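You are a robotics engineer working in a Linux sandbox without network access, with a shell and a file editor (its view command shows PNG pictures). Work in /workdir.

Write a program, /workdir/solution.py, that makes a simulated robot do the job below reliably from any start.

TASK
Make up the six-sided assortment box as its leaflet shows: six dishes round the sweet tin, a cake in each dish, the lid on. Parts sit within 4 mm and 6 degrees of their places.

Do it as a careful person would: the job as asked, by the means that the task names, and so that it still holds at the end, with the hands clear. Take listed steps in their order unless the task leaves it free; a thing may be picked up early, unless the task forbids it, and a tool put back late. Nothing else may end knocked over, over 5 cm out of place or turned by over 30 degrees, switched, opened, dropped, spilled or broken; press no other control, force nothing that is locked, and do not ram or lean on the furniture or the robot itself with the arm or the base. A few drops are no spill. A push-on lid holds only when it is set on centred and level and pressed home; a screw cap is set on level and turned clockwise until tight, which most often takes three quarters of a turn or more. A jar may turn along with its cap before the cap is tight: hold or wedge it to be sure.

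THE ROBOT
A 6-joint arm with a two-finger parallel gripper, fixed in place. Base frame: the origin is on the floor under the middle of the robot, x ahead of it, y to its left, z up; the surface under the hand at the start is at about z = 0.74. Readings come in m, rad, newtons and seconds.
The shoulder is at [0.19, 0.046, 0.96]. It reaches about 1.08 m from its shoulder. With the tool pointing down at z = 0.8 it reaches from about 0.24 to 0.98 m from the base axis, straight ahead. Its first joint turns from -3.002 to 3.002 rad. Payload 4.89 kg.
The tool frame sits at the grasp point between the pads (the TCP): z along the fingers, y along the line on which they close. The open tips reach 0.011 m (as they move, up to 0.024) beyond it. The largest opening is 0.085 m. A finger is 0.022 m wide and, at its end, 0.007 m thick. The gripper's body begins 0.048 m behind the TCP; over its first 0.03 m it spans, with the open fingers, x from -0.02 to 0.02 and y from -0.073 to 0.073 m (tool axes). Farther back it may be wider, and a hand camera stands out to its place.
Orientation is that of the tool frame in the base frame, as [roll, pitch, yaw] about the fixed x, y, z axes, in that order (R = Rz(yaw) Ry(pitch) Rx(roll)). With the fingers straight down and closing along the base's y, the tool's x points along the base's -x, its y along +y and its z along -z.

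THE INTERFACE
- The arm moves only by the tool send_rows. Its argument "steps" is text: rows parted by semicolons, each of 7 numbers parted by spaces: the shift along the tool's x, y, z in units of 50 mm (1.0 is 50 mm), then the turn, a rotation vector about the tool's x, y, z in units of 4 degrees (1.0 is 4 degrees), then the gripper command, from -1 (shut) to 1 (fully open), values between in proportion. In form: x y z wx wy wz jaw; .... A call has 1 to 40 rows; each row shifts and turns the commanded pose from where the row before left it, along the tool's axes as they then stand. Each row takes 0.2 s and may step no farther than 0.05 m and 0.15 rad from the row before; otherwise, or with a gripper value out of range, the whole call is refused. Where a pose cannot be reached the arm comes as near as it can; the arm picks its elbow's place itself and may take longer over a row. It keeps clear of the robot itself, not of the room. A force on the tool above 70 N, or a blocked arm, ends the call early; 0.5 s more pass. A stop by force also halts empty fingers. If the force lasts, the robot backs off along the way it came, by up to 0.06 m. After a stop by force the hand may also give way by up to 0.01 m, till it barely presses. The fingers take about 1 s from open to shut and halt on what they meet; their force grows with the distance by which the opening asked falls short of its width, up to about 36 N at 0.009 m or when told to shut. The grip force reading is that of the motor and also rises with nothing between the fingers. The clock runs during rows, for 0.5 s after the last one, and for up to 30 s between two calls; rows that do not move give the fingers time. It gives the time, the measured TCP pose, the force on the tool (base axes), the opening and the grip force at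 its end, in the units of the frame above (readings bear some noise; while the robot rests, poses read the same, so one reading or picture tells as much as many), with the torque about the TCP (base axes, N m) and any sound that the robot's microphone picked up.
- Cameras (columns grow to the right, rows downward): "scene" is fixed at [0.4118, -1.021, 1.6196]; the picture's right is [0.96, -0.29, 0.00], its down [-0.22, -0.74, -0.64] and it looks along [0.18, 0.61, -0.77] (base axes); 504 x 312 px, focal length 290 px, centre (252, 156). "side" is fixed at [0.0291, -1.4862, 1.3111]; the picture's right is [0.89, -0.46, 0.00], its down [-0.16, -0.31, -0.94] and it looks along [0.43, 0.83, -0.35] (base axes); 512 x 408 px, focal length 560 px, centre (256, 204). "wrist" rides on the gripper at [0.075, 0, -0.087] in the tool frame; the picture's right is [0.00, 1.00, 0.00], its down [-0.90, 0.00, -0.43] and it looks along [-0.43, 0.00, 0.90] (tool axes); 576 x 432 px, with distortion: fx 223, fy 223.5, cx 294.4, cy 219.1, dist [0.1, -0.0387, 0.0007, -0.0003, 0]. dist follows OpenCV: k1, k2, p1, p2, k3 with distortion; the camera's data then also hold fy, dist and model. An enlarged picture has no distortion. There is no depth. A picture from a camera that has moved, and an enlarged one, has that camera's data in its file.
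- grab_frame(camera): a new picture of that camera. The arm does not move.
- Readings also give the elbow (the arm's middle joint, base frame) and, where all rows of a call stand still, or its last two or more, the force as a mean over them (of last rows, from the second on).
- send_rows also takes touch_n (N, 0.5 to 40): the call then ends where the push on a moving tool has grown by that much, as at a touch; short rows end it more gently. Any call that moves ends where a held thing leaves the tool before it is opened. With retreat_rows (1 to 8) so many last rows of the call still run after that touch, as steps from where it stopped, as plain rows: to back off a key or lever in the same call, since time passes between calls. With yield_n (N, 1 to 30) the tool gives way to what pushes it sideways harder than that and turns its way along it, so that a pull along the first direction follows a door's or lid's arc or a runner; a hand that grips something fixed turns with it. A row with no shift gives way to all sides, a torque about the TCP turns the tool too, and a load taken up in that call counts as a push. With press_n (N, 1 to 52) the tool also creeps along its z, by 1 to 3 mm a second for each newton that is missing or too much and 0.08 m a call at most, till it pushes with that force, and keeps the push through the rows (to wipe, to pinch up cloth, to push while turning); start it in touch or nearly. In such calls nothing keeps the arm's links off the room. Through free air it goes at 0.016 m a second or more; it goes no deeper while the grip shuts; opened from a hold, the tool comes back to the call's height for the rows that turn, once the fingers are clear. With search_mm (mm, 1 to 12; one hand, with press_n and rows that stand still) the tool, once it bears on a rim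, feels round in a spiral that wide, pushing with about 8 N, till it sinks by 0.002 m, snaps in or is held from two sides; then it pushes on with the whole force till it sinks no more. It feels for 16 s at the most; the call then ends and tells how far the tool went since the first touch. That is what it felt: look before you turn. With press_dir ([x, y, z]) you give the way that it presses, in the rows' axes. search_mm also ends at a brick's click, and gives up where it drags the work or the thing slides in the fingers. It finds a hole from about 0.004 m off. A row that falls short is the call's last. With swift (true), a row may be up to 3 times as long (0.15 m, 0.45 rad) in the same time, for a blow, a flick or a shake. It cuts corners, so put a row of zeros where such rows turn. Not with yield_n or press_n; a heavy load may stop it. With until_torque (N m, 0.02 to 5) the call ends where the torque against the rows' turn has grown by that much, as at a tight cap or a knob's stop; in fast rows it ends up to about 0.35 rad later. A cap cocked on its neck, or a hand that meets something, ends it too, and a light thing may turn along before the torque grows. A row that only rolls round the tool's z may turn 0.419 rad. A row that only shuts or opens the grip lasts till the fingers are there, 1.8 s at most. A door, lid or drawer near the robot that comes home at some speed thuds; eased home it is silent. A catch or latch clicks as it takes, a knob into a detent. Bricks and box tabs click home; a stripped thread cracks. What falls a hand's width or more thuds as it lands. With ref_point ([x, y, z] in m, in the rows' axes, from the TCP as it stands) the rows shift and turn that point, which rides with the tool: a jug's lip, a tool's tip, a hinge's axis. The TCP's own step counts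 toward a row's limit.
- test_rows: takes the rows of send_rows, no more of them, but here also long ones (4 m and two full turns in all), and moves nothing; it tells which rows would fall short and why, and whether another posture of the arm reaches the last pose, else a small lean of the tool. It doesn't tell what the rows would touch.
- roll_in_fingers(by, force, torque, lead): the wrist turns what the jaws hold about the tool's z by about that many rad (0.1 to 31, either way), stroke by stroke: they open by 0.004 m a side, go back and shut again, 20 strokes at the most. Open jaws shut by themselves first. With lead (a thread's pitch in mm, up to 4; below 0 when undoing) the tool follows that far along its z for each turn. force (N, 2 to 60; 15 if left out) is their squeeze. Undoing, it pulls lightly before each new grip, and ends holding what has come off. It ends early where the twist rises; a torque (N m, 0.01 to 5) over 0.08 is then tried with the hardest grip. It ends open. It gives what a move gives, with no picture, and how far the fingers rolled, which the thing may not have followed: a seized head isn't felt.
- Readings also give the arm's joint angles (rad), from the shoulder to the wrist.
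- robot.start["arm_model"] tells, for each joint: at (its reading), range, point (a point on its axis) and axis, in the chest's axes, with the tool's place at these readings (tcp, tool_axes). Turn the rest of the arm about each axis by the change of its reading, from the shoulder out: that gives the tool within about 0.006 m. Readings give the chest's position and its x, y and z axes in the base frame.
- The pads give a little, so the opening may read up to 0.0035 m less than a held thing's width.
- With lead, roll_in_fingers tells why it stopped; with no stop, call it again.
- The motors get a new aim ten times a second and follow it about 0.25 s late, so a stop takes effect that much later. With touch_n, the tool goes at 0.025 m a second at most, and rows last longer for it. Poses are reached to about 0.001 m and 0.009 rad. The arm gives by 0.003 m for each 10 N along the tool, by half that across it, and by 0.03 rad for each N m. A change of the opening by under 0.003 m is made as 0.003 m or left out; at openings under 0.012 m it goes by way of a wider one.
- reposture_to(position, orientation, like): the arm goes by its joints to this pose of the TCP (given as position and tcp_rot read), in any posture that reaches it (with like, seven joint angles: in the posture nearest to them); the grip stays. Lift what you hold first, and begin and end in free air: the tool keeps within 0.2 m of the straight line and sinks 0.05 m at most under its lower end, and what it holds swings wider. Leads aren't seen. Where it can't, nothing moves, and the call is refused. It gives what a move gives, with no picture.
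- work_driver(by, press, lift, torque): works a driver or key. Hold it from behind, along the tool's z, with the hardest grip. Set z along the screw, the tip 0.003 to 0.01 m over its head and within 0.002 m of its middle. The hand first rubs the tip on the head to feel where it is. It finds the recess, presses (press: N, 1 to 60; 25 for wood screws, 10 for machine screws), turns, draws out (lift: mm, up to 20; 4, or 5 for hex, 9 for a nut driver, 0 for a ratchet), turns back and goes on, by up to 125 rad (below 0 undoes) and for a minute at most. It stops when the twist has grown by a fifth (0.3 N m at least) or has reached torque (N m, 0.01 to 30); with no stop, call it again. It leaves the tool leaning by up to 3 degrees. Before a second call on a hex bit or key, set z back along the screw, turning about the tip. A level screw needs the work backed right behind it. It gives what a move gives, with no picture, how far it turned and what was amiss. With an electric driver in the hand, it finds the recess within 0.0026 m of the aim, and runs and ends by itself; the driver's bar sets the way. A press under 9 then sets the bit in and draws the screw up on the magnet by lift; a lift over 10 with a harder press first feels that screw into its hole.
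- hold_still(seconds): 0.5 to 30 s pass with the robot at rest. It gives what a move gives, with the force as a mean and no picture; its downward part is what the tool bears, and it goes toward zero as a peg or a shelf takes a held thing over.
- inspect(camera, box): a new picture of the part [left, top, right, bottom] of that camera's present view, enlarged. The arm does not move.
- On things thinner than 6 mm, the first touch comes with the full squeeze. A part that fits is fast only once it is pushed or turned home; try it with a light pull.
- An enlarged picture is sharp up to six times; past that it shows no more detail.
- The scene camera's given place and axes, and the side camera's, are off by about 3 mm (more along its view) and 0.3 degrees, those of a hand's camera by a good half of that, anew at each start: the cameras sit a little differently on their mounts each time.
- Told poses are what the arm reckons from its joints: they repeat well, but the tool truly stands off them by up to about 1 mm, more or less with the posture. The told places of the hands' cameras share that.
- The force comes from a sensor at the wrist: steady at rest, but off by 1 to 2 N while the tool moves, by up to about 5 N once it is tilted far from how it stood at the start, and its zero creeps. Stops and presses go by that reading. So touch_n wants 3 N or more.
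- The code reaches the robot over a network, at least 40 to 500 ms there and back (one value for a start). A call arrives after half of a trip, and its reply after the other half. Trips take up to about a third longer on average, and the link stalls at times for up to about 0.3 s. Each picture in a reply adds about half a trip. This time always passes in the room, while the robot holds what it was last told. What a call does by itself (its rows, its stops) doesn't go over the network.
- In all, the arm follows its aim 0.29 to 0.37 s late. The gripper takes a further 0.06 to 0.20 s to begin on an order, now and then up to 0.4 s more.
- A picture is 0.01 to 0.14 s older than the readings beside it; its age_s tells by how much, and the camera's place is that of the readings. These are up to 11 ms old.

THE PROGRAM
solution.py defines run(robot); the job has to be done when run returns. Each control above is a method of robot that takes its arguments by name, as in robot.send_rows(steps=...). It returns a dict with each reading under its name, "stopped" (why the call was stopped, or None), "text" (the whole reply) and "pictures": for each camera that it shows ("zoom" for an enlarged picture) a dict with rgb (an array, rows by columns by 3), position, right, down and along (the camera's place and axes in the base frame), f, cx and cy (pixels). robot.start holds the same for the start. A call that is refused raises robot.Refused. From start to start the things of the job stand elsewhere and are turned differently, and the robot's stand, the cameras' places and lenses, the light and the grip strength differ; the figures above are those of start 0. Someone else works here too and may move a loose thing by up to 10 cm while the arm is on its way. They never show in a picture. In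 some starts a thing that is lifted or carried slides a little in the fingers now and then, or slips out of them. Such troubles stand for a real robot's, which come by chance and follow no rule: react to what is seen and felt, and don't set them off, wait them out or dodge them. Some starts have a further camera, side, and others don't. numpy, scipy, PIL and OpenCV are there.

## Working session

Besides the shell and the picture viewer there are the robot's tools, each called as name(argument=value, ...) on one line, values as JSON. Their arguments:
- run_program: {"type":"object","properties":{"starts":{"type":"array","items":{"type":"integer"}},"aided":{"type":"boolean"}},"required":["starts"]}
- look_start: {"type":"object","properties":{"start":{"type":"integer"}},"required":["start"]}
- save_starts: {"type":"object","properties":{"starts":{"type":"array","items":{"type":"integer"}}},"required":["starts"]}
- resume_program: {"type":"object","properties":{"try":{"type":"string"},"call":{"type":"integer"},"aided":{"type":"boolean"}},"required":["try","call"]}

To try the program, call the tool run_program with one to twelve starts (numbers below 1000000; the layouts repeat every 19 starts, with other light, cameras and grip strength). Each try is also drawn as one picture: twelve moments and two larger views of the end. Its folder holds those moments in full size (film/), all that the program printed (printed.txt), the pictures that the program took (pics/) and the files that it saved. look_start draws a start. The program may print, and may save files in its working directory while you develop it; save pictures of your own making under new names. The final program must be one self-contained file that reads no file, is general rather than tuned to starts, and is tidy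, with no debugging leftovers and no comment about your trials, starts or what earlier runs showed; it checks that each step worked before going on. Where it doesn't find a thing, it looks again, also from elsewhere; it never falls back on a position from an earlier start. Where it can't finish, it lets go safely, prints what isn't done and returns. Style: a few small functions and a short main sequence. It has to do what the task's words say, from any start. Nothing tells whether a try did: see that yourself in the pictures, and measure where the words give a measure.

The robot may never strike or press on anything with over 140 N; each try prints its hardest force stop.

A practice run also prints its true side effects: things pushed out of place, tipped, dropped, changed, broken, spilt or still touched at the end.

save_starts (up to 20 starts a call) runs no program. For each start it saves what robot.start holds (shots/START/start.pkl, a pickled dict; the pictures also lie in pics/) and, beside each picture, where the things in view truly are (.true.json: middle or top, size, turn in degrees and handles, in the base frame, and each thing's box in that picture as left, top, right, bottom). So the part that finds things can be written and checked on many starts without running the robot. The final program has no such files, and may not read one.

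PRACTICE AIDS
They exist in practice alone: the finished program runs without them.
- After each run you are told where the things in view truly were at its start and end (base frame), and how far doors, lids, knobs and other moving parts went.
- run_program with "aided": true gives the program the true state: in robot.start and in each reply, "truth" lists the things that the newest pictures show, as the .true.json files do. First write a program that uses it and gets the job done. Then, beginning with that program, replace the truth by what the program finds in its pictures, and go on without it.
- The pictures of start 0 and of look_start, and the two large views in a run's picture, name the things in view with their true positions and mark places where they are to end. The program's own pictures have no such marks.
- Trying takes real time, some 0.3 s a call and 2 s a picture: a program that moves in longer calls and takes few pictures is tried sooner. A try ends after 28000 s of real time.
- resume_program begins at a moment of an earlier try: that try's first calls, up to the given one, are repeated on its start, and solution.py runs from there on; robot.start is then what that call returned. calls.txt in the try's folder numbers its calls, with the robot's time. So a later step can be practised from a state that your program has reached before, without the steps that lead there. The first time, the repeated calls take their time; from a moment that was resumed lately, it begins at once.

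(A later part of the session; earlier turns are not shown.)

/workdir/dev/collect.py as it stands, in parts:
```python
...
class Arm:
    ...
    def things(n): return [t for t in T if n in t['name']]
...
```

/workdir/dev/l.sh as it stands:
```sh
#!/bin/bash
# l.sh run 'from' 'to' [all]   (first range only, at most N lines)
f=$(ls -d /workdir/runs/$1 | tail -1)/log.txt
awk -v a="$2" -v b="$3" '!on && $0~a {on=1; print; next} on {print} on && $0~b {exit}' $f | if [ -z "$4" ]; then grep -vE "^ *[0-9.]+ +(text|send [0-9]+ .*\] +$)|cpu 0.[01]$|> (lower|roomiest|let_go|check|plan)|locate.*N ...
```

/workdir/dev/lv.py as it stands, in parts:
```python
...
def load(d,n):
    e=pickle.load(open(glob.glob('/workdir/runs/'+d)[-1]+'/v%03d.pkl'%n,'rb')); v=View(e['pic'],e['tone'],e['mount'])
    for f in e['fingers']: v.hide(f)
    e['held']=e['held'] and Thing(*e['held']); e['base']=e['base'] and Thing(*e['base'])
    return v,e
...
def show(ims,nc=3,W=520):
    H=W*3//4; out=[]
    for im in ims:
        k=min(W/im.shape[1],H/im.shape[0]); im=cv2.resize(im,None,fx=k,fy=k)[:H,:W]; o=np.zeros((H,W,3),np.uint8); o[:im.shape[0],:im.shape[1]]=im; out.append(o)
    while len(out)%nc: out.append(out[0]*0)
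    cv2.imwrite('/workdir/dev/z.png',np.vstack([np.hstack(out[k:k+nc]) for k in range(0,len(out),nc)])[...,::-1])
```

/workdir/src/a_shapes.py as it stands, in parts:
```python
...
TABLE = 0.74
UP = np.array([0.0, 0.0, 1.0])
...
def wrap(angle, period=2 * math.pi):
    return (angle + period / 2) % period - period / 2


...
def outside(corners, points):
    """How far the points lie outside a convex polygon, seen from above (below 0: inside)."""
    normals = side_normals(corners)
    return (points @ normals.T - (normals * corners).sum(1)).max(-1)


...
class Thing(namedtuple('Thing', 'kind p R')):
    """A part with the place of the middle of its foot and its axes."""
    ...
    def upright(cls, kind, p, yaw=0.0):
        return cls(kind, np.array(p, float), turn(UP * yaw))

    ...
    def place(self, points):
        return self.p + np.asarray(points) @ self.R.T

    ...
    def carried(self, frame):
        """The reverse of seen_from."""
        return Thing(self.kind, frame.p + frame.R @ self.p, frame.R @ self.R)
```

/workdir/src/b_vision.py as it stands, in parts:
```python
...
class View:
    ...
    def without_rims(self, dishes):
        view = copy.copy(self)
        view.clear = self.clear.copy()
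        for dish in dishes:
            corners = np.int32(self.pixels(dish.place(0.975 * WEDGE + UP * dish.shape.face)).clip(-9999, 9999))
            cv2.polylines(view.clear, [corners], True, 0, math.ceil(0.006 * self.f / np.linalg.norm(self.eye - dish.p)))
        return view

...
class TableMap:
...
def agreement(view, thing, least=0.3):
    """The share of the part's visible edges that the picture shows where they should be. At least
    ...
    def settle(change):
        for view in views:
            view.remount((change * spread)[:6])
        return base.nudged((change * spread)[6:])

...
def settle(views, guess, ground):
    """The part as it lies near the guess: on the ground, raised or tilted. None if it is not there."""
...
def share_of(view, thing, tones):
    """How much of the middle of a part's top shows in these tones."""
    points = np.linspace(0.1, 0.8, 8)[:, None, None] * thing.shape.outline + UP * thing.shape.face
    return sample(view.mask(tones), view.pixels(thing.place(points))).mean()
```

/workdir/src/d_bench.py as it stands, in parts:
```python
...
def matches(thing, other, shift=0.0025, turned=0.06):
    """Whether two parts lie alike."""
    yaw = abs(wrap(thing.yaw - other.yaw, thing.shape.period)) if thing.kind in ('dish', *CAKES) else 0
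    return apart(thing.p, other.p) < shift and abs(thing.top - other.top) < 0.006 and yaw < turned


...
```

```bash
cd /workdir && N=20 W=170 dev/l.sh 025_start20 'DROP dish.697' 'move_in 2' all | grep settle; grep -E "review dish" runs/025_start20/log.txt | awk '$1>340 && $1<345' | cut -c1-170;  echo; N=300 W=170 dev/l.sh 025_start33 'DROP tin' 'zzz' all | grep -E "settle|examine|loose|move_in" | head -24; echo;  N=300 W=170 dev/l.sh 025_start28 'DROP tin' 'zzz' all | grep -E "settle.*locate|examine|loose|DROP" | head -8
```

```text
 322.1 settle#66 review dish(835.5 84.0 z5.0 y-4.1 t0.0) -> dish(835.2 84.1 z5.0 y-3.9 t0.0) 0.87 0.87 0.87 0.93 0.93 0.93 0.54 0.54
 322.1 settle#66 review dish(804.8 147.0 z5.0 y56.3 t0.0) -> dish(804.6 146.6 z5.0 y56.1 t0.0) 0.83 0.86 0.86 0.84 0.84 0.84 0.53 0.40
 322.1 settle#66 review dish(734.5 151.6 z5.0 y116.3 t0.0) -> dish(739.7 153.7 z5.0 y116.2 t0.0) 0.90 0.72 0.78 0.56 0.78 0.78 0.62 0.59

 705.1 ! move_in the move was stopped: forced drop
 718.9 settle#146 review dish(828.5 -34.4 z5.0 y-0.0 t0.0) -> dish(828.4 -33.6 z5.0 y0.5 t0.0) 0.83 0.76 0.76 0.70 0.69 0.74 0.53 0.49
 718.9 settle#146 review dish(794.2 26.5 z5.0 y60.3 t0.0) -> dish(794.5 26.2 z5.0 y60.2 t0.0) 0.92 0.83 0.83 0.83 0.83 0.77 0.76 0.51
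 718.9 settle#146 review dish(723.3 26.9 z5.0 y120.0 t0.0) -> dish(723.4 26.9 z5.0 y120.0 t0.0) 1.00 0.98 0.98
 718.9 settle#146 review dish(688.9 -33.0 z5.0 y-179.7 t0.0) -> dish(688.7 -32.7 z5.0 y-179.9 t0.0) 0.99 0.87 0.87 0.85 0.77 0.77 0.73 0.54
 718.9 settle#146 review dish(723.0 -93.8 z5.0 y-120.0 t0.0) -> dish(722.7 -93.0 z5.0 y-119.3 t0.0) 0.73 0.73 0.73 0.73 0.74 0.71 0.59 0.51
 718.9 settle#146 review dish(793.6 -94.5 z5.0 y-60.0 t0.0) -> dish(790.9 -91.5 z5.0 y-59.3 t0.0) 0.66 0.22 0.65 0.63 0.64 0.64 0.48 0.47
 718.9 > move_in 5
 718.9 > examine dish(790.9 -91.5 z5.0 y-59.3 t0.0)
 725.5 settle#148 locate dish(794.9 -89.5 z5.0 y-60.0 t0.0) -> dish(790.5 -91.5 z5.0 y-59.2 t0.0) 0.69 0.67 0.68 0.68 0.68 0.51 0.47 0.28
 725.5 settle#148 locate dish(786.4 -93.0 z15.0 y-60.0 t0.0) -> dish(790.5 -91.5 z5.0 y-59.2 t0.0) 0.62 0.68 0.68 0.68 0.68 0.52 0.47 0.59
 725.5 settle#148 locate dish(757.9 -109.5 z15.0 y115.0 t0.0) -> None 0.25 0.11 0.15 0.24 0.23 0.27 0.21 0.16
 725.5 settle#148 locate dish(867.4 -124.5 z15.0 y120.0 t0.0) -> None 0.37 0.22 0.19 0.32 0.35 0.31 0.32 0.23
 725.5 settle#148 locate dish(808.9 -79.5 z15.0 y-60.0 t0.0) -> None 0.27 0.43 0.43 0.43 0.42 0.28 0.29 0.22
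 725.5 settle#148 locate dish(802.9 -106.5 z15.0 y155.0 t0.0) -> None 0.20 0.16 0.18 0.22 0.23 0.16 0.19 0.16
 725.5 settle#148 locate dish(864.4 -106.5 z15.0 y0.0 t0.0) -> None 0.25 0.09 0.11 0.19 0.19 0.20 0.19 0.15
 733.4 settle#150 locate dish(792.9 -93.5 z5.0 y-60.0 t0.0) -> dish(791.2 -91.5 z5.0 y-59.3 t0.0) 0.60 0.61 0.61 0.59 0.59 0.52 0.51 0.41
 733.4 settle#150 locate dish(578.9 -123.5 z5.0 y0.0 t0.0) -> None 0.32 0.16 0.16 0.27 0.27 0.29 0.29 0.17
 733.4 settle#150 locate dish(584.9 -23.5 z5.0 y-120.0 t0.0) -> None 0.22 0.10 0.09 0.20 0.20 0.19 0.18 0.13
 733.4 settle#150 locate dish(937.9 -174.0 z15.0 y60.0 t0.0) -> None 0.27 0.14 0.14 0.26 0.24 0.26 0.23 0.28
 733.4 settle#150 locate dish(937.9 -3.0 z15.0 y-60.0 t0.0) -> None 0.22 0.13 0.09 0.17 0.15 0.09 0.14 0.15
 733.4 settle#150 locate dish(961.9 -171.0 z15.0 y150.0 t0.0) -> None 0.20 0.15 0.13 0.15 0.15 0.14 0.17 0.16
 733.4 settle#150 locate dish(940.9 -93.0 z15.0 y180.0 t0.0) -> None 0.32 0.24 0.25 0.28 0.29 0.30 0.31 0.34
 733.4 settle#150 locate dish(939.4 -148.5 z15.0 y-60.0 t0.0) -> None 0.24 0.17 0.14 0.25 0.15 0.23 0.21 0.25

 446.7 DROP tin(848.5 -285.1 z64.2 y0.5 t0.2)
 454.8 > examine tin(848.4 -285.3 z5.0 y0.5 t0.0)
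 465.7 settle#98 locate tin(683.4 -139.3 z5.0 y0.0 t0.0) -> None 0.10 0.07 0.12 0.10 0.10 0.10 0.09 0.07
 465.7 settle#98 locate tin(781.4 -310.3 z5.0 y0.0 t0.0) -> None 0.33 0.27 0.29 0.44 0.46 0.42 0.23 0.15
 465.7 settle#98 locate tin(1026.4 -372.3 z5.0 y0.0 t0.0) -> None 0.18 0.17 0.09 0.09 0.12 0.14 0.14 0.09 0.09
 465.7 < examine None cpu 0.7
 493.5 settle#100 locate tin(785.4 -298.8 z5.0 y0.0 t0.0) -> None 0.24 0.21 0.25 0.20 0.27 0.23 0.14 0.19
 493.5 settle#100 locate lotus(790.4 -294.8 z8.0 y0.0 t0.0) -> None 0.21 0.15 0.17 0.17 0.15 0.15 0.15 0.19
```

```bash
cd /workdir && cat > dev/t3.py <<'E'
exec(open('/workdir/dev/lv.py').read())
ims=[]
for run,n in (('025_start20',66),('025_start20',67),('025_start33',146),('025_start33',147),('025_start28',98),('025_start28',100)):
    v,e=load(run,n); ims.append(np.uint8(v.rgb))
    tr=e['truth']; tr=tr['things'] if isinstance(tr,dict) else tr
    if n in (66,146,98): print([(t['name'][-4:],t['centre'],t['yaw'],t['tilt']) for t in tr if t['tilt'] or 'tin' in t['name']])
show(ims,3,520)
E
python dev/t3.py
```

```text
[('dish', [0.701, 0.108, 0.769], 91.0, 13), ('cake', [0.547, -0.307, 0.76], 100.0, 16), (' tin', [0.783, -0.224, 0.762], -93.0, 0)]
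[(' tin', [0.75, -0.077, 0.786], -105.0, 0), (' lid', [0.638, 0.095, 0.793], -59.0, 7)]
[('cake', [0.648, -0.373, 0.76], 8.0, 16), (' tin', [0.774, -0.311, 0.768], 162.0, 91)]
```

View /workdir/dev/z.png

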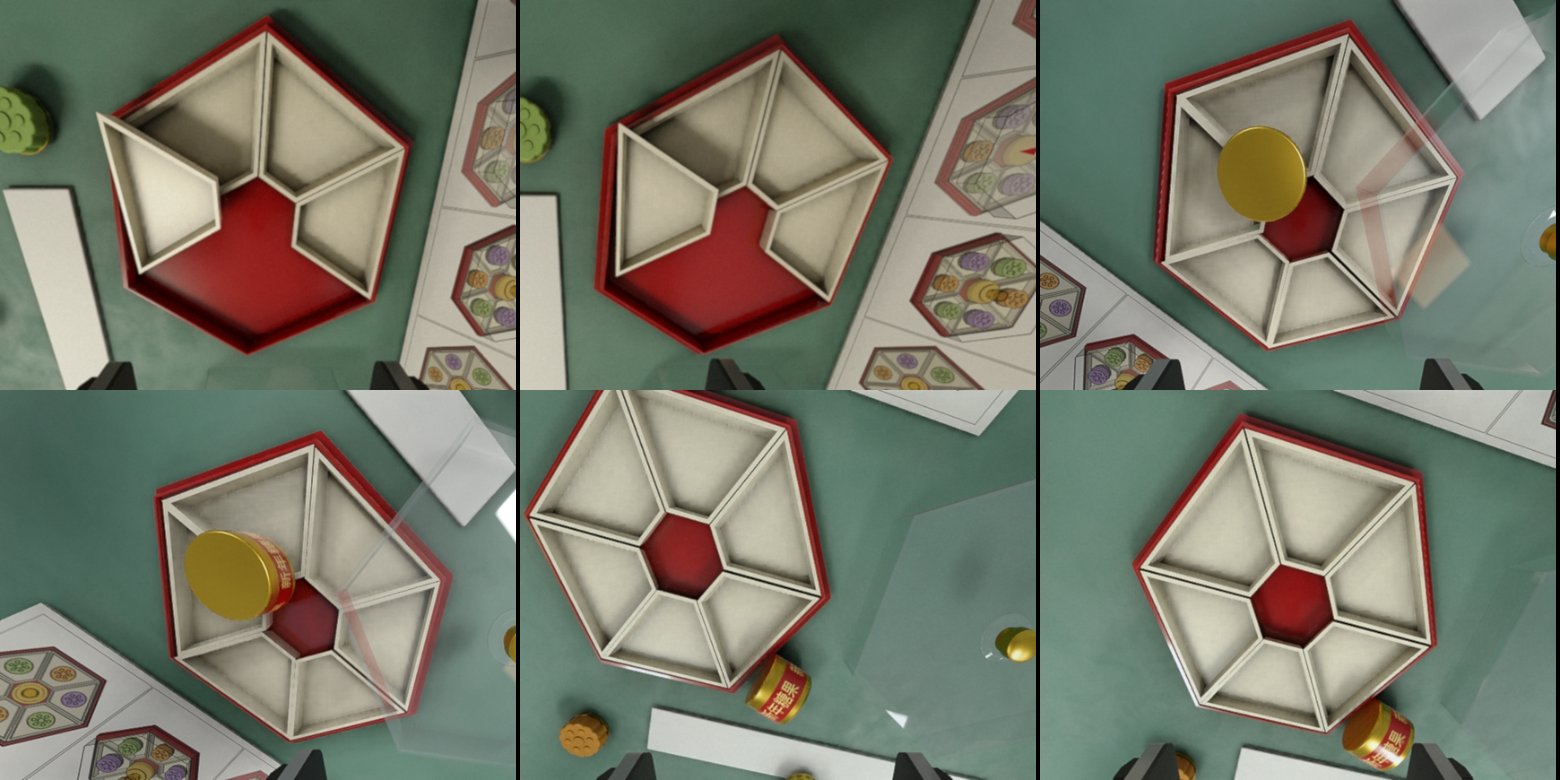

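```bash
cd /workdir; cat > dev/t4.py <<'E'
exec(open('/workdir/dev/lv.py').read())
import re
from multiprocessing import Pool
def job(a):
    run,n,gs=a
    v,e=load(run,n); v2,_=load(run,n+1); tr=e['truth']; tr=tr['things'] if isinstance(tr,dict) else tr
    packed=[Thing(*x).carried(e['base']) for x in e['packed'].values() if x[0]=='dish']
    out=[]; found=[]; things=[]
    for g in gs:
        gr=TABLE+.005*(outside(e['base'].outline,np.array([g[0]/1e3,g[1]/1e3,0]))<0)
        th=settle([v,v2],Thing.upright('dish',[g[0]/1e3,g[1]/1e3,TABLE+g[2]/1e3],math.radians(g[3])),gr)
        if th and not any(matches(th,o) for o in things+packed): things.append(th)
    for th in sorted(things,key=lambda t:t.tilt-agreement(v,t)):
        c=th.place(UP*.0095)
        real=any('dish' in t['name'] and math.dist(t['centre'],c)<.004 and abs(wrap(math.radians(t['yaw']+90)-th.yaw))<.1 for t in tr)
        own=agreement(v.without_rims(packed+found),th)
        out.append((real,agreement(v,th,.9),agreement(v2,th,.9),own,share_of(v,th,{'red':1,'table':1}),math.degrees(th.tilt),run[-2:],n))
        if real: found.append(th)
    return out
jobs=[]
for d in sorted(glob.glob('/workdir/runs/025_start*')):
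    G={}
    for m in re.finditer(r'settle#(\d+) locate dish\(([-\d.]+) ([-\d.]+) z([-\d.]+) y([-\d.]+)[^\n]*-> dish',open(d+'/log.txt').read()):
        G.setdefault(int(m[1]),[]).append([float(x) for x in m.groups()[1:]])
    jobs+=[(d.split('/')[-1],n,g) for n,g in G.items() if n<175]
with Pool(8) as p: r=sum(p.map(job,jobs),[])
R=[x for x in r if x[0]]; F=[x for x in r if not x[0]]; print(len(R),len(F))
for x in sorted(R,key=lambda x:x[1])[:12]: print('R %.2f %.2f own%.2f red%.2f t%.0f %s#%d'%x[1:])
for x in sorted([x for x in F if x[3]>.45],key=lambda x:-x[1])[:14]: print('F %.2f %.2f own%.2f red%.2f t%.0f %s#%d'%x[1:])
E
time python dev/t4.py
```

```text
97 47
R 0.35 0.43 own1.00 red0.00 t0 20#15
R 0.48 0.79 own1.00 red0.00 t0 28#15
R 0.52 0.54 own1.00 red0.00 t0 35#47
R 0.54 0.57 own1.00 red0.00 t0 33#63
R 0.57 0.63 own1.00 red0.00 t0 28#79
R 0.57 1.00 own1.00 red0.00 t0 33#74
R 0.61 0.60 own0.85 red0.00 t0 33#150
R 0.63 0.65 own0.97 red0.00 t0 33#115
R 0.65 0.84 own1.00 red0.00 t0 33#29
R 0.66 0.64 own0.88 red0.00 t0 33#152
R 0.67 0.64 own0.88 red0.00 t0 33#166
R 0.69 0.67 own0.90 red0.00 t0 33#148
F 0.84 0.73 own0.78 red0.00 t0 20#70
F 0.71 0.66 own0.88 red0.06 t2 28#50
F 0.69 0.56 own0.69 red0.00 t17 37#43
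F 0.62 0.74 own0.89 red0.00 t0 37#15
F 0.57 0.57 own0.88 red0.00 t0 28#29
F 0.41 0.41 own1.00 red0.00 t0 35#34
F 0.31 0.35 own0.93 red0.03 t0 28#64
F 0.26 0.28 own0.78 red0.14 t0 35#71
real	0m22.188s
user	0m41.517s
sys	0m1.208s
```

```bash
cd /workdir && ls && cat build.sh && wc -l src/*.py && cat src/a_shapes.py src/b_vision.py
```

```text
build.sh
dev
pics
runs
shots
solution.py
src
start0
#!/bin/bash
cd /workdir; cat src/[a-z]_*.py > solution.py
[ "$1" = final ] || cat dev/debug.py >> solution.py
python -m pyflakes solution.py 2>/dev/null | head; python -c "import ast;ast.parse(open('solution.py').read())"; wc -l solution.py
  152 src/a_shapes.py
  348 src/b_vision.py
  197 src/c_arm.py
  242 src/d_bench.py
  283 src/e_steps.py
 1222 total
"""Makes up the six-sided assortment box: dishes, tin, cakes and lid, in the leaflet's order.

Everything is found with the wrist camera: roughly by colour and outline in top-down maps, then
exactly by fitting each part's edges. Lengths are in metres, angles in radians, base frame.
"""
import contextlib
import copy
import itertools
import math
from collections import Counter, namedtuple

import cv2
import numpy as np
from scipy.ndimage import gaussian_filter1d
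from scipy.optimize import least_squares
from scipy.spatial.transform import Rotation

TABLE = 0.74
UP = np.array([0.0, 0.0, 1.0])
SIXTH = math.pi / 3


class Trouble(Exception):
    """A step did not work out; the text says how."""


# ---------------------------------------------------------------- geometry

def turn(vector):
    return Rotation.from_rotvec(vector).as_matrix()


def wrap(angle, period=2 * math.pi):
    return (angle + period / 2) % period - period / 2


def bearing(angle):
    return np.stack([np.cos(angle), np.sin(angle), np.zeros_like(angle)], -1)


def apart(a, b):
    return math.hypot(a[0] - b[0], a[1] - b[1])


def regular(sides, apothem):
    """Corners of a regular polygon that has a side facing +x."""
    return bearing((np.arange(sides) - 0.5) * 2 * math.pi / sides) * apothem / math.cos(math.pi / sides)


def side_normals(corners):
    sides = np.roll(corners, -1, 0) - corners
    return np.cross(sides, UP) / np.linalg.norm(sides, axis=1)[:, None]


def outside(corners, points):
    """How far the points lie outside a convex polygon, seen from above (below 0: inside)."""
    normals = side_normals(corners)
    return (points @ normals.T - (normals * corners).sum(1)).max(-1)


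# ---------------------------------------------------------------- the parts

# Short pieces of edge. Each has several possible places (point), one for every step of the part's
# profile; the one that lies farthest out for the camera is the one that shows.
Edges = namedtuple('Edges', 'point outward stretch')
Shape = namedtuple('Shape', 'outline size round face top period edges channel tones')


def edge_pieces(corners, profile, length, inner=False):
    """Pieces along a polygon; profile lists (inset, height)."""
    pieces = []
    for a, b, normal in zip(corners, np.roll(corners, -1, 0), side_normals(corners)):
        side = np.linalg.norm(b - a)
        used = side - 0.016 if side > 0.02 else side
        count = max(1, round(used / length))
        for offset in (np.arange(count) + 0.5 - count / 2) * used / count:
            middle = (a + b) / 2 + (b - a) / side * offset
            pieces.append(([middle - normal * inset + UP * z for inset, z in profile],
                           -normal if inner else normal, (b - a) / side * used / count))
    return pieces


def make_shape(outline, face, top, period, pieces, channel, tones):
    edges = Edges(*(np.array(column) for column in zip(*pieces)))
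    size = np.linalg.norm(outline, axis=1).max()
    return Shape(outline, size, len(outline) > 6, face, top, period, edges, np.float32(channel), tones)


def round_shape(radius, face, top, profile, channel, tones, period=0.0):
    outline = regular(24, radius)
    return make_shape(outline, face, top, period, edge_pieces(outline, profile, 1), channel, tones)


WEDGE = np.array([[0.0382, -0.0616, 0], [0.0382, 0.0616, 0], [-0.0382, 0.0175, 0], [-0.0382, -0.0175, 0]])
WALL = 0.003
FLOOR = 0.005                           # of the base
FLARE = 0.122                           # a dish's walls lean outward by this angle
CAKES = ('lotus', 'mung', 'taro')       # anticlockwise, from the side that faces the leaflet
CAKE_SIDE = [(0.001, 0), (0, 0.010), (0, 0.028)]
SHAPES = {
    'base': make_shape(regular(6, 0.118), 0.018, 0.025, SIXTH,
                       edge_pieces(regular(6, 0.118), [(0, 0), (0, 0.012), (0.006, 0.021), (0.0075, 0.025)], 0.01),
                       (1, -1, 0), {'red': 1}),
    'dish': make_shape(WEDGE, 0.019, 0.019, 2 * math.pi,
                       edge_pieces(WEDGE, [(0, 0.019)], 0.006) + edge_pieces(WEDGE, [(WALL, 0.019)], 0.006, True),
                       (0.3, 0.4, 0.3), {'pale': 1, 'carton': 1, 'grey': 1}),
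    'lid': make_shape(regular(6, 0.1157), 0.050, 0.050, SIXTH,
                      edge_pieces(regular(6, 0.1157), [(0, 0.050)], 0.015), (5, -4, 0), {}),
    'knob': round_shape(0.013, 0.074, 0.076, [(0.0025, 0.052), (0, 0.062), (0, 0.074)], (0, 1, -1), {'gold': 1}),
    'tin': round_shape(0.029, 0.044, 0.044, [(0.001, 0.001), (0, 0.034), (0.0005, 0.043)], (1, 0, -0.6),
                       {'gold': 1, 'veiled gold': 1, 'lotus': 0.5, 'pale': 0.5, 'carton': 0.6, 'grey': 0.4}),
    'lotus': round_shape(0.021, 0.029, 0.030, CAKE_SIDE, (0, 1, -1), {'lotus': 1, 'gold': 0.7}, SIXTH),
    'mung': round_shape(0.021, 0.029, 0.030, CAKE_SIDE, (0, 1, -1), {'mung': 1}, SIXTH),
    'taro': round_shape(0.021, 0.029, 0.030, CAKE_SIDE, (0, -1, 1), {'taro': 1}, SIXTH),
}


class Thing(namedtuple('Thing', 'kind p R')):
    """A part with the place of the middle of its foot and its axes."""

    @classmethod
    def upright(cls, kind, p, yaw=0.0):
        return cls(kind, np.array(p, float), turn(UP * yaw))

    shape = property(lambda self: SHAPES[self.kind])
    yaw = property(lambda self: math.atan2(self.R[1, 0] - self.R[0, 1], self.R[0, 0] + self.R[1, 1]))
    tilt = property(lambda self: math.acos(min(1.0, self.R[2, 2])))
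    outline = property(lambda self: self.place(self.shape.outline) * [1, 1, 0])
    top = property(lambda self: self.body()[:, 2].max())

    def place(self, points):
        return self.p + np.asarray(points) @ self.R.T

    def body(self, margin=0.0):
        """Corners of a prism round the part."""
        outline = self.shape.outline * (1 + margin / np.linalg.norm(self.shape.outline, axis=1, keepdims=True))
        return self.place(np.concatenate([outline - UP * margin, outline + UP * (self.shape.top + margin)]))

    def nudged(self, change):
        """The part shifted and turned in its own axes."""
        return Thing(self.kind, self.place(change[:3]), self.R @ turn(change[3:6]))

    def turned(self, yaw):
        return self.nudged([0, 0, 0, 0, 0, yaw])

    def seen_from(self, frame):
        """The part in the axes of a frame: anything that has a place p and axes R."""
        return Thing(self.kind, frame.R.T @ (self.p - frame.p), frame.R.T @ self.R)

    def carried(self, frame):
        """The reverse of seen_from."""
        return Thing(self.kind, frame.p + frame.R @ self.p, frame.R @ self.R)


# ---------------------------------------------------------------- pictures

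# Colours as (log red/green, log blue/green), counted from the table's own colour.
TONES = {'table': (0.0, 0.0), 'pale': (0.24, 0.02), 'grey': (0.19, 0.17), 'carton': (0.34, -0.16),
         'red': (1.1, 0.08), 'lotus': (0.53, -0.56), 'mung': (0.06, -0.38), 'taro': (0.42, 0.42),
         'gold': (0.38, -0.92), 'veiled gold': (0.34, -0.42)}


def chroma(rgb):
    light = np.log(cv2.GaussianBlur(rgb.astype(np.float32), (0, 0), 0.8) + 12)
    return light[..., [0, 2]] - light[..., [1]]


def table_tone(pictures):
    """The colour of the green table top in this light."""
    tones = np.concatenate([chroma(picture['rgb']).reshape(-1, 2) for picture in pictures])
    return np.median(tones[(tones[:, 0] < -0.1) & (abs(tones[:, 1] + 0.15) < 0.17)], 0)


class View:
    """An undistorted picture. mount is the camera's offset and turn from its told place."""

    def __init__(self, picture, tone, mount):
        self.rgb = picture['rgb'].astype(np.float32)
        self.told = np.array(picture['position'])
        self.told_axes = Rotation.from_matrix(np.array([picture[k] for k in ('right', 'down', 'along')]).T).as_matrix()
        self.f, self.middle = picture['f'], np.array([picture['cx'], picture['cy']]) - 0.5
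        self.remount(mount)
        offsets = (chroma(picture['rgb']) - tone)[..., None, :] - np.float32(list(TONES.values()))
        self.tone = (offsets ** 2).sum(-1).argmin(-1)
        self.clear = self.clear_of_hand()

    def remount(self, mount):
        self.eye, self.axes = self.told + self.told_axes @ mount[:3], self.told_axes @ turn(mount[3:])

    def clear_of_hand(self):
        """1 where neither the black gripper nor a blank margin fills the picture."""
        rows = (np.arange(len(self.rgb))[:, None] - self.middle[1]) / self.f
        dark = (cv2.blur(self.rgb, (3, 3)).max(2) < 52) & (rows > 0.06)
        dark = cv2.morphologyEx(dark.astype(np.uint8), cv2.MORPH_OPEN, np.ones((5, 5), np.uint8))
        dark = cv2.dilate(dark, np.ones((2 * round(0.012 * self.f) + 1,) * 2, np.uint8))
        return np.float32((dark == 0) & self.rgb.any(2))

    def pixels(self, points):
        local = (points - self.eye) @ self.axes
        return self.middle + self.f * local[..., :2] / np.maximum(local[..., 2:], 1e-3)

    def hide(self, points):
        """Takes a convex body that is in the way out of the view."""
        corners = cv2.convexHull(np.int32(self.pixels(points).clip(-9999, 9999)))
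        cv2.fillConvexPoly(self.clear, corners, 0)

    def without_rims(self, dishes):
        view = copy.copy(self)
        view.clear = self.clear.copy()
        for dish in dishes:
            corners = np.int32(self.pixels(dish.place(0.975 * WEDGE + UP * dish.shape.face)).clip(-9999, 9999))
            cv2.polylines(view.clear, [corners], True, 0, math.ceil(0.006 * self.f / np.linalg.norm(self.eye - dish.p)))
        return view

    def mask(self, tones):
        return np.float32([tones.get(name, 0) for name in TONES])[self.tone]


def sample(image, pixels):
    flat = np.float32(np.clip(pixels, -9, 9999)).reshape(len(pixels), -1, 2)
    return cv2.remap(image, flat, None, cv2.INTER_LINEAR).reshape(pixels.shape[:-1])


def level_grid(middle, span, cell, z):
    """Points of a square map at the height z; rows run along y, columns along x."""
    steps = np.arange(-round(span / cell), round(span / cell) + 1) * cell
    x, y = np.meshgrid(middle[0] + steps, middle[1] + steps)
    return np.stack([x, y, np.full_like(x, z)], -1)


def tone_maps(views, tones, grid):
    """For each view: where the grid shows one of the tones, and where it shows at all."""
    pixels = [view.pixels(grid) for view in views]
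    seen = np.array([sample(view.clear, at) > 0.9 for view, at in zip(views, pixels)], np.float32)
    return np.array([sample(view.mask(tones), at) for view, at in zip(views, pixels)]) * seen, seen


def best_matches(kind, grid, score, least, spacing=0.9):
    """The places and turns on a map where the part scores best. score makes a map of scores from a
    patch that tells how far each cell lies outside the part."""
    shape = SHAPES[kind]
    patch = level_grid((0, 0), 1.25 * shape.size + 0.008, grid[0, 1, 0] - grid[0, 0, 0], 0)
    yaws = np.arange(0, shape.period, math.radians(5)) if not shape.round else [0.0]
    best, best_yaw = np.full(grid.shape[:2], -1.0), np.zeros(grid.shape[:2])
    for yaw in yaws:
        scores = score(outside(shape.outline @ turn(UP * yaw).T, patch))
        best_yaw[scores > best], best = yaw, np.maximum(best, scores)
    found = []
    while best.max() > least and len(found) < 12:
        at = np.unravel_index(best.argmax(), best.shape)
        found.append(Thing.upright(kind, grid[at] - UP * shape.face, best_yaw[at]))
        best[np.linalg.norm(grid - grid[at], axis=-1) < spacing * shape.size] = -1
    return found


def spot(views, kind, middle, span, cell, hidden=(), foot=TABLE, least=0.55, tones=None):
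    """Rough places of the parts of one kind, best first. The polygons in hidden count as unseen."""
    shape = SHAPES[kind]
    grid = level_grid(middle, span, cell, foot + shape.face)
    hits, seen = tone_maps(views, tones or shape.tones, grid)
    share, seen = hits.sum(0) / np.maximum(seen.sum(0), 1), seen.max(0)
    for polygon in hidden:
        seen[outside(polygon, grid) < 0.002] = 0
    ring = shape.size * (0.6 if shape.round else 0.22)

    def mean_in(region):
        kernel = np.float32(region) / region.sum()
        total, cover = (cv2.filter2D(m, -1, kernel, borderType=cv2.BORDER_CONSTANT) for m in (share * seen, seen))
        return total / np.maximum(cover, 0.4)

    return best_matches(kind, grid, lambda depth: mean_in(depth < 0) - mean_in((depth > 0) & (depth < ring)), least)


def spot_rims(view, middle, span, foot):
    """Rough places of dishes by their bright rims, whatever they lie on."""
    cell = 0.0015
    grid = level_grid(middle, span, cell, foot + SHAPES['dish'].face)
    light = sample(cv2.blur(view.rgb.mean(2), (3, 3)), view.pixels(grid))
    ridges = cv2.morphologyEx(light, cv2.MORPH_TOPHAT, np.ones((5, 5))) > 0.05 * light
    ridges &= sample(view.mask(SHAPES['dish'].tones) * view.clear, view.pixels(grid)) > 0.5
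    near = np.exp(-(cv2.distanceTransform(np.uint8(~ridges), cv2.DIST_L2, 3) * cell / 0.004) ** 2)

    def score(depth):
        rim = np.float32(abs(depth + WALL / 2) < cell / 2)
        return cv2.filter2D(near, -1, rim / rim.sum(), borderType=cv2.BORDER_CONSTANT)

    return best_matches('dish', grid, score, 0.35, 0.25)


def opened(mask, size):
    disc = cv2.getStructuringElement(cv2.MORPH_ELLIPSE, (size, size))
    return cv2.morphologyEx(np.uint8(mask), cv2.MORPH_OPEN, disc) > 0


def grown(mask, size):
    return cv2.dilate(np.uint8(mask), cv2.getStructuringElement(cv2.MORPH_ELLIPSE, (size, size))) > 0


def hull(points):
    corners = cv2.approxPolyDP(cv2.convexHull(np.float32(points[:, :2])), 0.003, True)[:, 0]
    return np.c_[corners, np.zeros(len(corners))]


class TableMap:
    """Where the table is bare, and the outlines and tops of the cartons and the leaflet on it."""
    CELL = 0.005

    def __init__(self, views, tall=()):
        self.grid = level_grid((0.4, 0), 1.1, self.CELL, TABLE + 0.004)
        table, seen = tone_maps(views, {'table': 1}, self.grid)
        self.bare = table.max(0) > 0.5
        labels = cv2.connectedComponents(np.uint8(opened(table.sum(0) > 0.7 * seen.sum(0), 7)))[1]
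        self.outline = hull(self.grid[labels == np.bincount(labels[labels > 0]).argmax()])
        self.tall = list(tall)

    def find_tall(self, views, base):
        edge, seen = outside(self.outline, self.grid), tone_maps(views, {}, self.grid)[1]
        covered = ~self.bare & (seen.max(0) > 0) & (edge < 0.06) & (outside(base.outline, self.grid) > 0.02)
        wide = grown(opened(covered, 17), 7) & covered
        for tone, height in (('carton', 0.095), ('pale', 0.27)):
            share = tone_maps(views, {tone: 1}, self.grid)[0].sum(0) / np.maximum(seen.sum(0), 1)
            core = opened(wide & (cv2.blur(share, (7, 7)) > 0.4), 7) & (edge < 0)
            count, labels = cv2.connectedComponents(np.uint8(grown(core, 21) & wide))
            self.tall += [(hull(self.grid[labels == label]), TABLE + height) for label in range(1, count)
                          if core[labels == label].sum() * self.CELL ** 2 > 0.01]

    def open_at(self, p):
        return outside(self.outline, p) < 0 and all(outside(polygon, p) > 0 for polygon, _ in self.tall)


# ---------------------------------------------------------------- edge fitting

Trace = namedtuple('Trace', 'point pixel across scale shown')


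def trace(view, thing, reach):
    """Looks across each piece of the part's edges, this far to both sides, for the edge in the picture."""
    edges = thing.shape.edges
    rays = edges.point - thing.R.T @ (view.eye - thing.p)
    slant = (rays * edges.outward[:, None]).sum(-1) / np.maximum(-rays[..., 2], 1e-3)
    point = edges.point[np.arange(len(rays)), slant.argmax(1)]
    at = view.pixels(thing.place(point))
    along = view.pixels(thing.place(point + edges.stretch / 2)) - view.pixels(thing.place(point - edges.stretch / 2))
    out = (view.pixels(thing.place(point + edges.outward * 1e-3)) - at) * 1e3
    across = along[:, ::-1] * [1, -1] / np.linalg.norm(along, axis=1)[:, None]
    across *= np.sign((across * out).sum(1))[:, None]
    scale = (across * out).sum(1)                                   # pixels to a metre
    limit = np.maximum(reach * scale, 1.5)[:, None]
    steps = np.arange(-4 * round(limit.max().clip(2, 60) + 2), 4 * round(limit.max().clip(2, 60) + 2) + 1) / 4
    pixels = (at[:, None, None] + across[:, None, None] * steps[:, None, None]
              + along[:, None, None] * np.linspace(-0.45, 0.45, 11)[:, None])
    near = abs(steps) <= limit
    shown = ((sample(view.clear, pixels).min(2) > 0.9) | (abs(steps) > limit + 2)).all(1)
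    fall = -4 * gaussian_filter1d(sample(view.rgb @ thing.shape.channel, pixels).mean(2), 3.5, axis=1, order=1)
    peaks = near & (fall >= np.roll(fall, 1, 1)) & (fall > np.roll(fall, -1, 1)) & (fall > 2.5)
    best = (peaks * np.sqrt(abs(fall)) * (1 - 0.3 * (steps / limit) ** 2)).argmax(1)
    good = shown & peaks.any(1)
    return Trace(point[good], (at + across * steps[best][:, None])[good], across[good], scale[good], shown.sum())


def misfit(view, thing, found):
    """Distances in millimetres from the traced edges to the part's."""
    return 1e3 * ((view.pixels(thing.place(found.point)) - found.pixel) * found.across).sum(1) / found.scale


def agreement(view, thing, least=0.3):
    """The share of the part's visible edges that the picture shows where they should be. At least
    so much of them counts as visible."""
    reach = 0.0015 if thing.shape.round else 0.001
    found = trace(view, thing, reach)
    fitting = (abs(misfit(view, thing, found)) < 750 * reach).sum()
    return fitting / max(found.shown, least * len(thing.shape.edges.point))


def fit(views, guess, spread, reaches=(0.004, 0.002, 0.001), pivot=None):
    """Moves the part onto its edges in the pictures. spread says, in mm and mrad, how far the guess may
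    be off along and about its own axes, or the pivot's. Returns the part and its agreement."""
    def moved(change):
        if pivot is None:
            return guess.nudged(1e-3 * change * spread)
        return guess.seen_from(pivot).carried(pivot.nudged(1e-3 * change * spread))

    def errors(change):
        thing = moved(change)
        return np.concatenate([misfit(view, thing, found) for view, found in zip(views, traces)])

    change = np.zeros(6)
    for reach in reaches:
        traces = [trace(view, moved(change), reach) for view in views]
        for _ in range(6):
            left = errors(change)
            slopes = np.array([errors(change + step) - left for step in np.eye(6) / 100]).T * 100
            weighted = slopes.T * 2 / (1 + (left / (250 * reach)) ** 2)
            change -= np.linalg.solve(weighted @ slopes + np.eye(6), weighted @ left + change)
    return moved(change), np.mean([agreement(view, moved(change)) for view in views])


def fit_mount(views, base):
    """How the camera sits on the hand, from views of the base with the hand turned several ways.
    Returns that, the base, and the typical misfit in millimetres."""
    spread = np.array([2, 2, 4, 3, 3, 3, 20, 20, 0, 0, 0, 100]) * 1e-3

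    def settle(change):
        for view in views:
            view.remount((change * spread)[:6])
        return base.nudged((change * spread)[6:])

    def errors(change):
        thing = settle(change)
        return np.concatenate([misfit(view, thing, found) for view, found in zip(views, traces)] + [0.3 * change])

    change = np.zeros(12)
    for reach in (0.009, 0.004, 0.002, 0.001):
        thing = settle(change)
        traces = [trace(view, thing, reach) for view in views]
        change = least_squares(errors, change, loss='soft_l1', f_scale=200 * reach).x
    thing = settle(change)
    worst = max(np.median(abs(misfit(view, thing, found))) if len(found.point) > max(8, found.shown / 2) else 9
                for view, found in zip(views, traces))
    return (change * spread)[:6], thing, worst


def read_pattern(view, cake):
    """The cake turned so that one of the six dots on its top points along x. None if no pattern shows."""
    cell, span = 0.00025, 0.024
    light = sample(view.rgb.mean(2), view.pixels(cake.place(level_grid((0, 0), span, cell, cake.shape.face))))
    grooves = np.sqrt(np.maximum(0, cv2.GaussianBlur(light, (0, 0), 3) - cv2.GaussianBlur(light, (0, 0), 1.2)))
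    yaws = np.radians(np.arange(60))
    ring = bearing(np.arange(16) * math.pi / 8)
    dots = (0.012 * bearing(yaws[:, None] + np.arange(6) * SIXTH))[:, :, None] + 0.0034 * ring
    lines = np.concatenate([dots.reshape(60, -1, 3), np.tile(0.006 * ring, (60, 2, 1))], 1)
    middles = level_grid((0, 0), 0.003, 0.0005, 0).reshape(-1, 1, 1, 3)
    score = sample(grooves, ((middles + lines)[..., :2] + span) / cell).mean(2).max(0)
    yaw = yaws[score.argmax()]
    if score.max() < 1.2 * score[abs(wrap(yaws - yaw, SIXTH)) > 0.25].max():
        return None
    return cake.turned(yaw)


def lid_round(views, knob):
    """The clear lid, at the turn at which its faint edges show best round its knob."""
    def shown(lid):
        traces = [trace(view, lid, 0.0015) for view in views]
        return sum(len(found.point) / max(found.shown, 12) for found in traces)

    lid = max((knob._replace(kind='lid').turned(yaw) for yaw in np.radians(np.arange(0, 60, 2))), key=shown)
    return fit(views, lid, (0.15, 0.15, 0, 0, 0, 30), (0.002, 0.001))[0]


ON_TABLE = np.array([3, 3, 0, 0, 0, 60])        # how unsure a guess is: x, y, z and the three turns
RAISED = np.array([5, 5, 10, 0, 0, 100])
TILTED = np.array([5, 5, 10, 200, 200, 100])
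COARSE = (0.006, 0.003, 0.0015, 0.001)          # how far to look for edges, round by round


def settle(views, guess, ground):
    """The part as it lies near the guess: on the ground, raised or tilted. None if it is not there."""
    eye, face = views[0].eye, guess.shape.face

    def upright(thing, z):
        ray = thing.place(UP * face) - eye
        return Thing.upright(thing.kind, eye + ray * (z + face - eye[2]) / ray[2] - UP * face, thing.yaw)

    def best(starts, spread, reaches, among=views):
        spread = spread * [1, 1, 1, 1, 1, not guess.shape.round]
        return max((fit(among, start, spread, reaches, start.nudged([0, 0, face, 0, 0, 0])) for start in starts),
                   key=lambda entry: entry[1])

    rough = best([guess], RAISED if guess.shape.round else TILTED, (0.008, *COARSE[1:]), views[:1])[0]
    thing, share = best([upright(guess, ground), upright(rough, ground)], ON_TABLE, (0.004, 0.002, 0.001))
    if share < 0.88 or guess.kind in CAKES:
        raised, better = best([rough] + [upright(rough, ground + z) for z in (0.005, 0.013, 0.021, 0.03)], TILTED, COARSE)
        if raised.tilt < 0.09 and guess.shape.round:
            raised, better = best([upright(raised, raised.p[2])], RAISED, (0.002, 0.001))
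        if raised.top > ground + guess.shape.top + 0.003 and better > share + (0 if guess.kind in CAKES else 0.1):
            thing, share = raised, better
    if share < (0.45 if guess.kind in CAKES else 0.6):
        return None
    if guess.kind == 'knob':
        return lid_round(views, thing)
    return read_pattern(views[0], thing) if guess.kind in CAKES else thing


def distinct(view, things, known):
    """The parts that are not among the known ones, each once. A dish must show a rim of its own."""
    found = []
    for thing in sorted(things, key=lambda thing: thing.tilt - agreement(view, thing)):
        if thing.kind == 'dish':
            new = agreement(view, thing, 0.9) > 0.8 and agreement(view.without_rims(known + found), thing) > 0.55
        else:
            new = all(apart(thing.p, other.p) > 0.015 or abs(thing.top - other.top) > 0.02 for other in known + found)
        if new:
            found.append(thing)
    return found


def share_of(view, thing, tones):
    """How much of the middle of a part's top shows in these tones."""
    points = np.linspace(0.1, 0.8, 8)[:, None, None] * thing.shape.outline + UP * thing.shape.face
    return sample(view.mask(tones), view.pixels(thing.place(points))).mean()
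```

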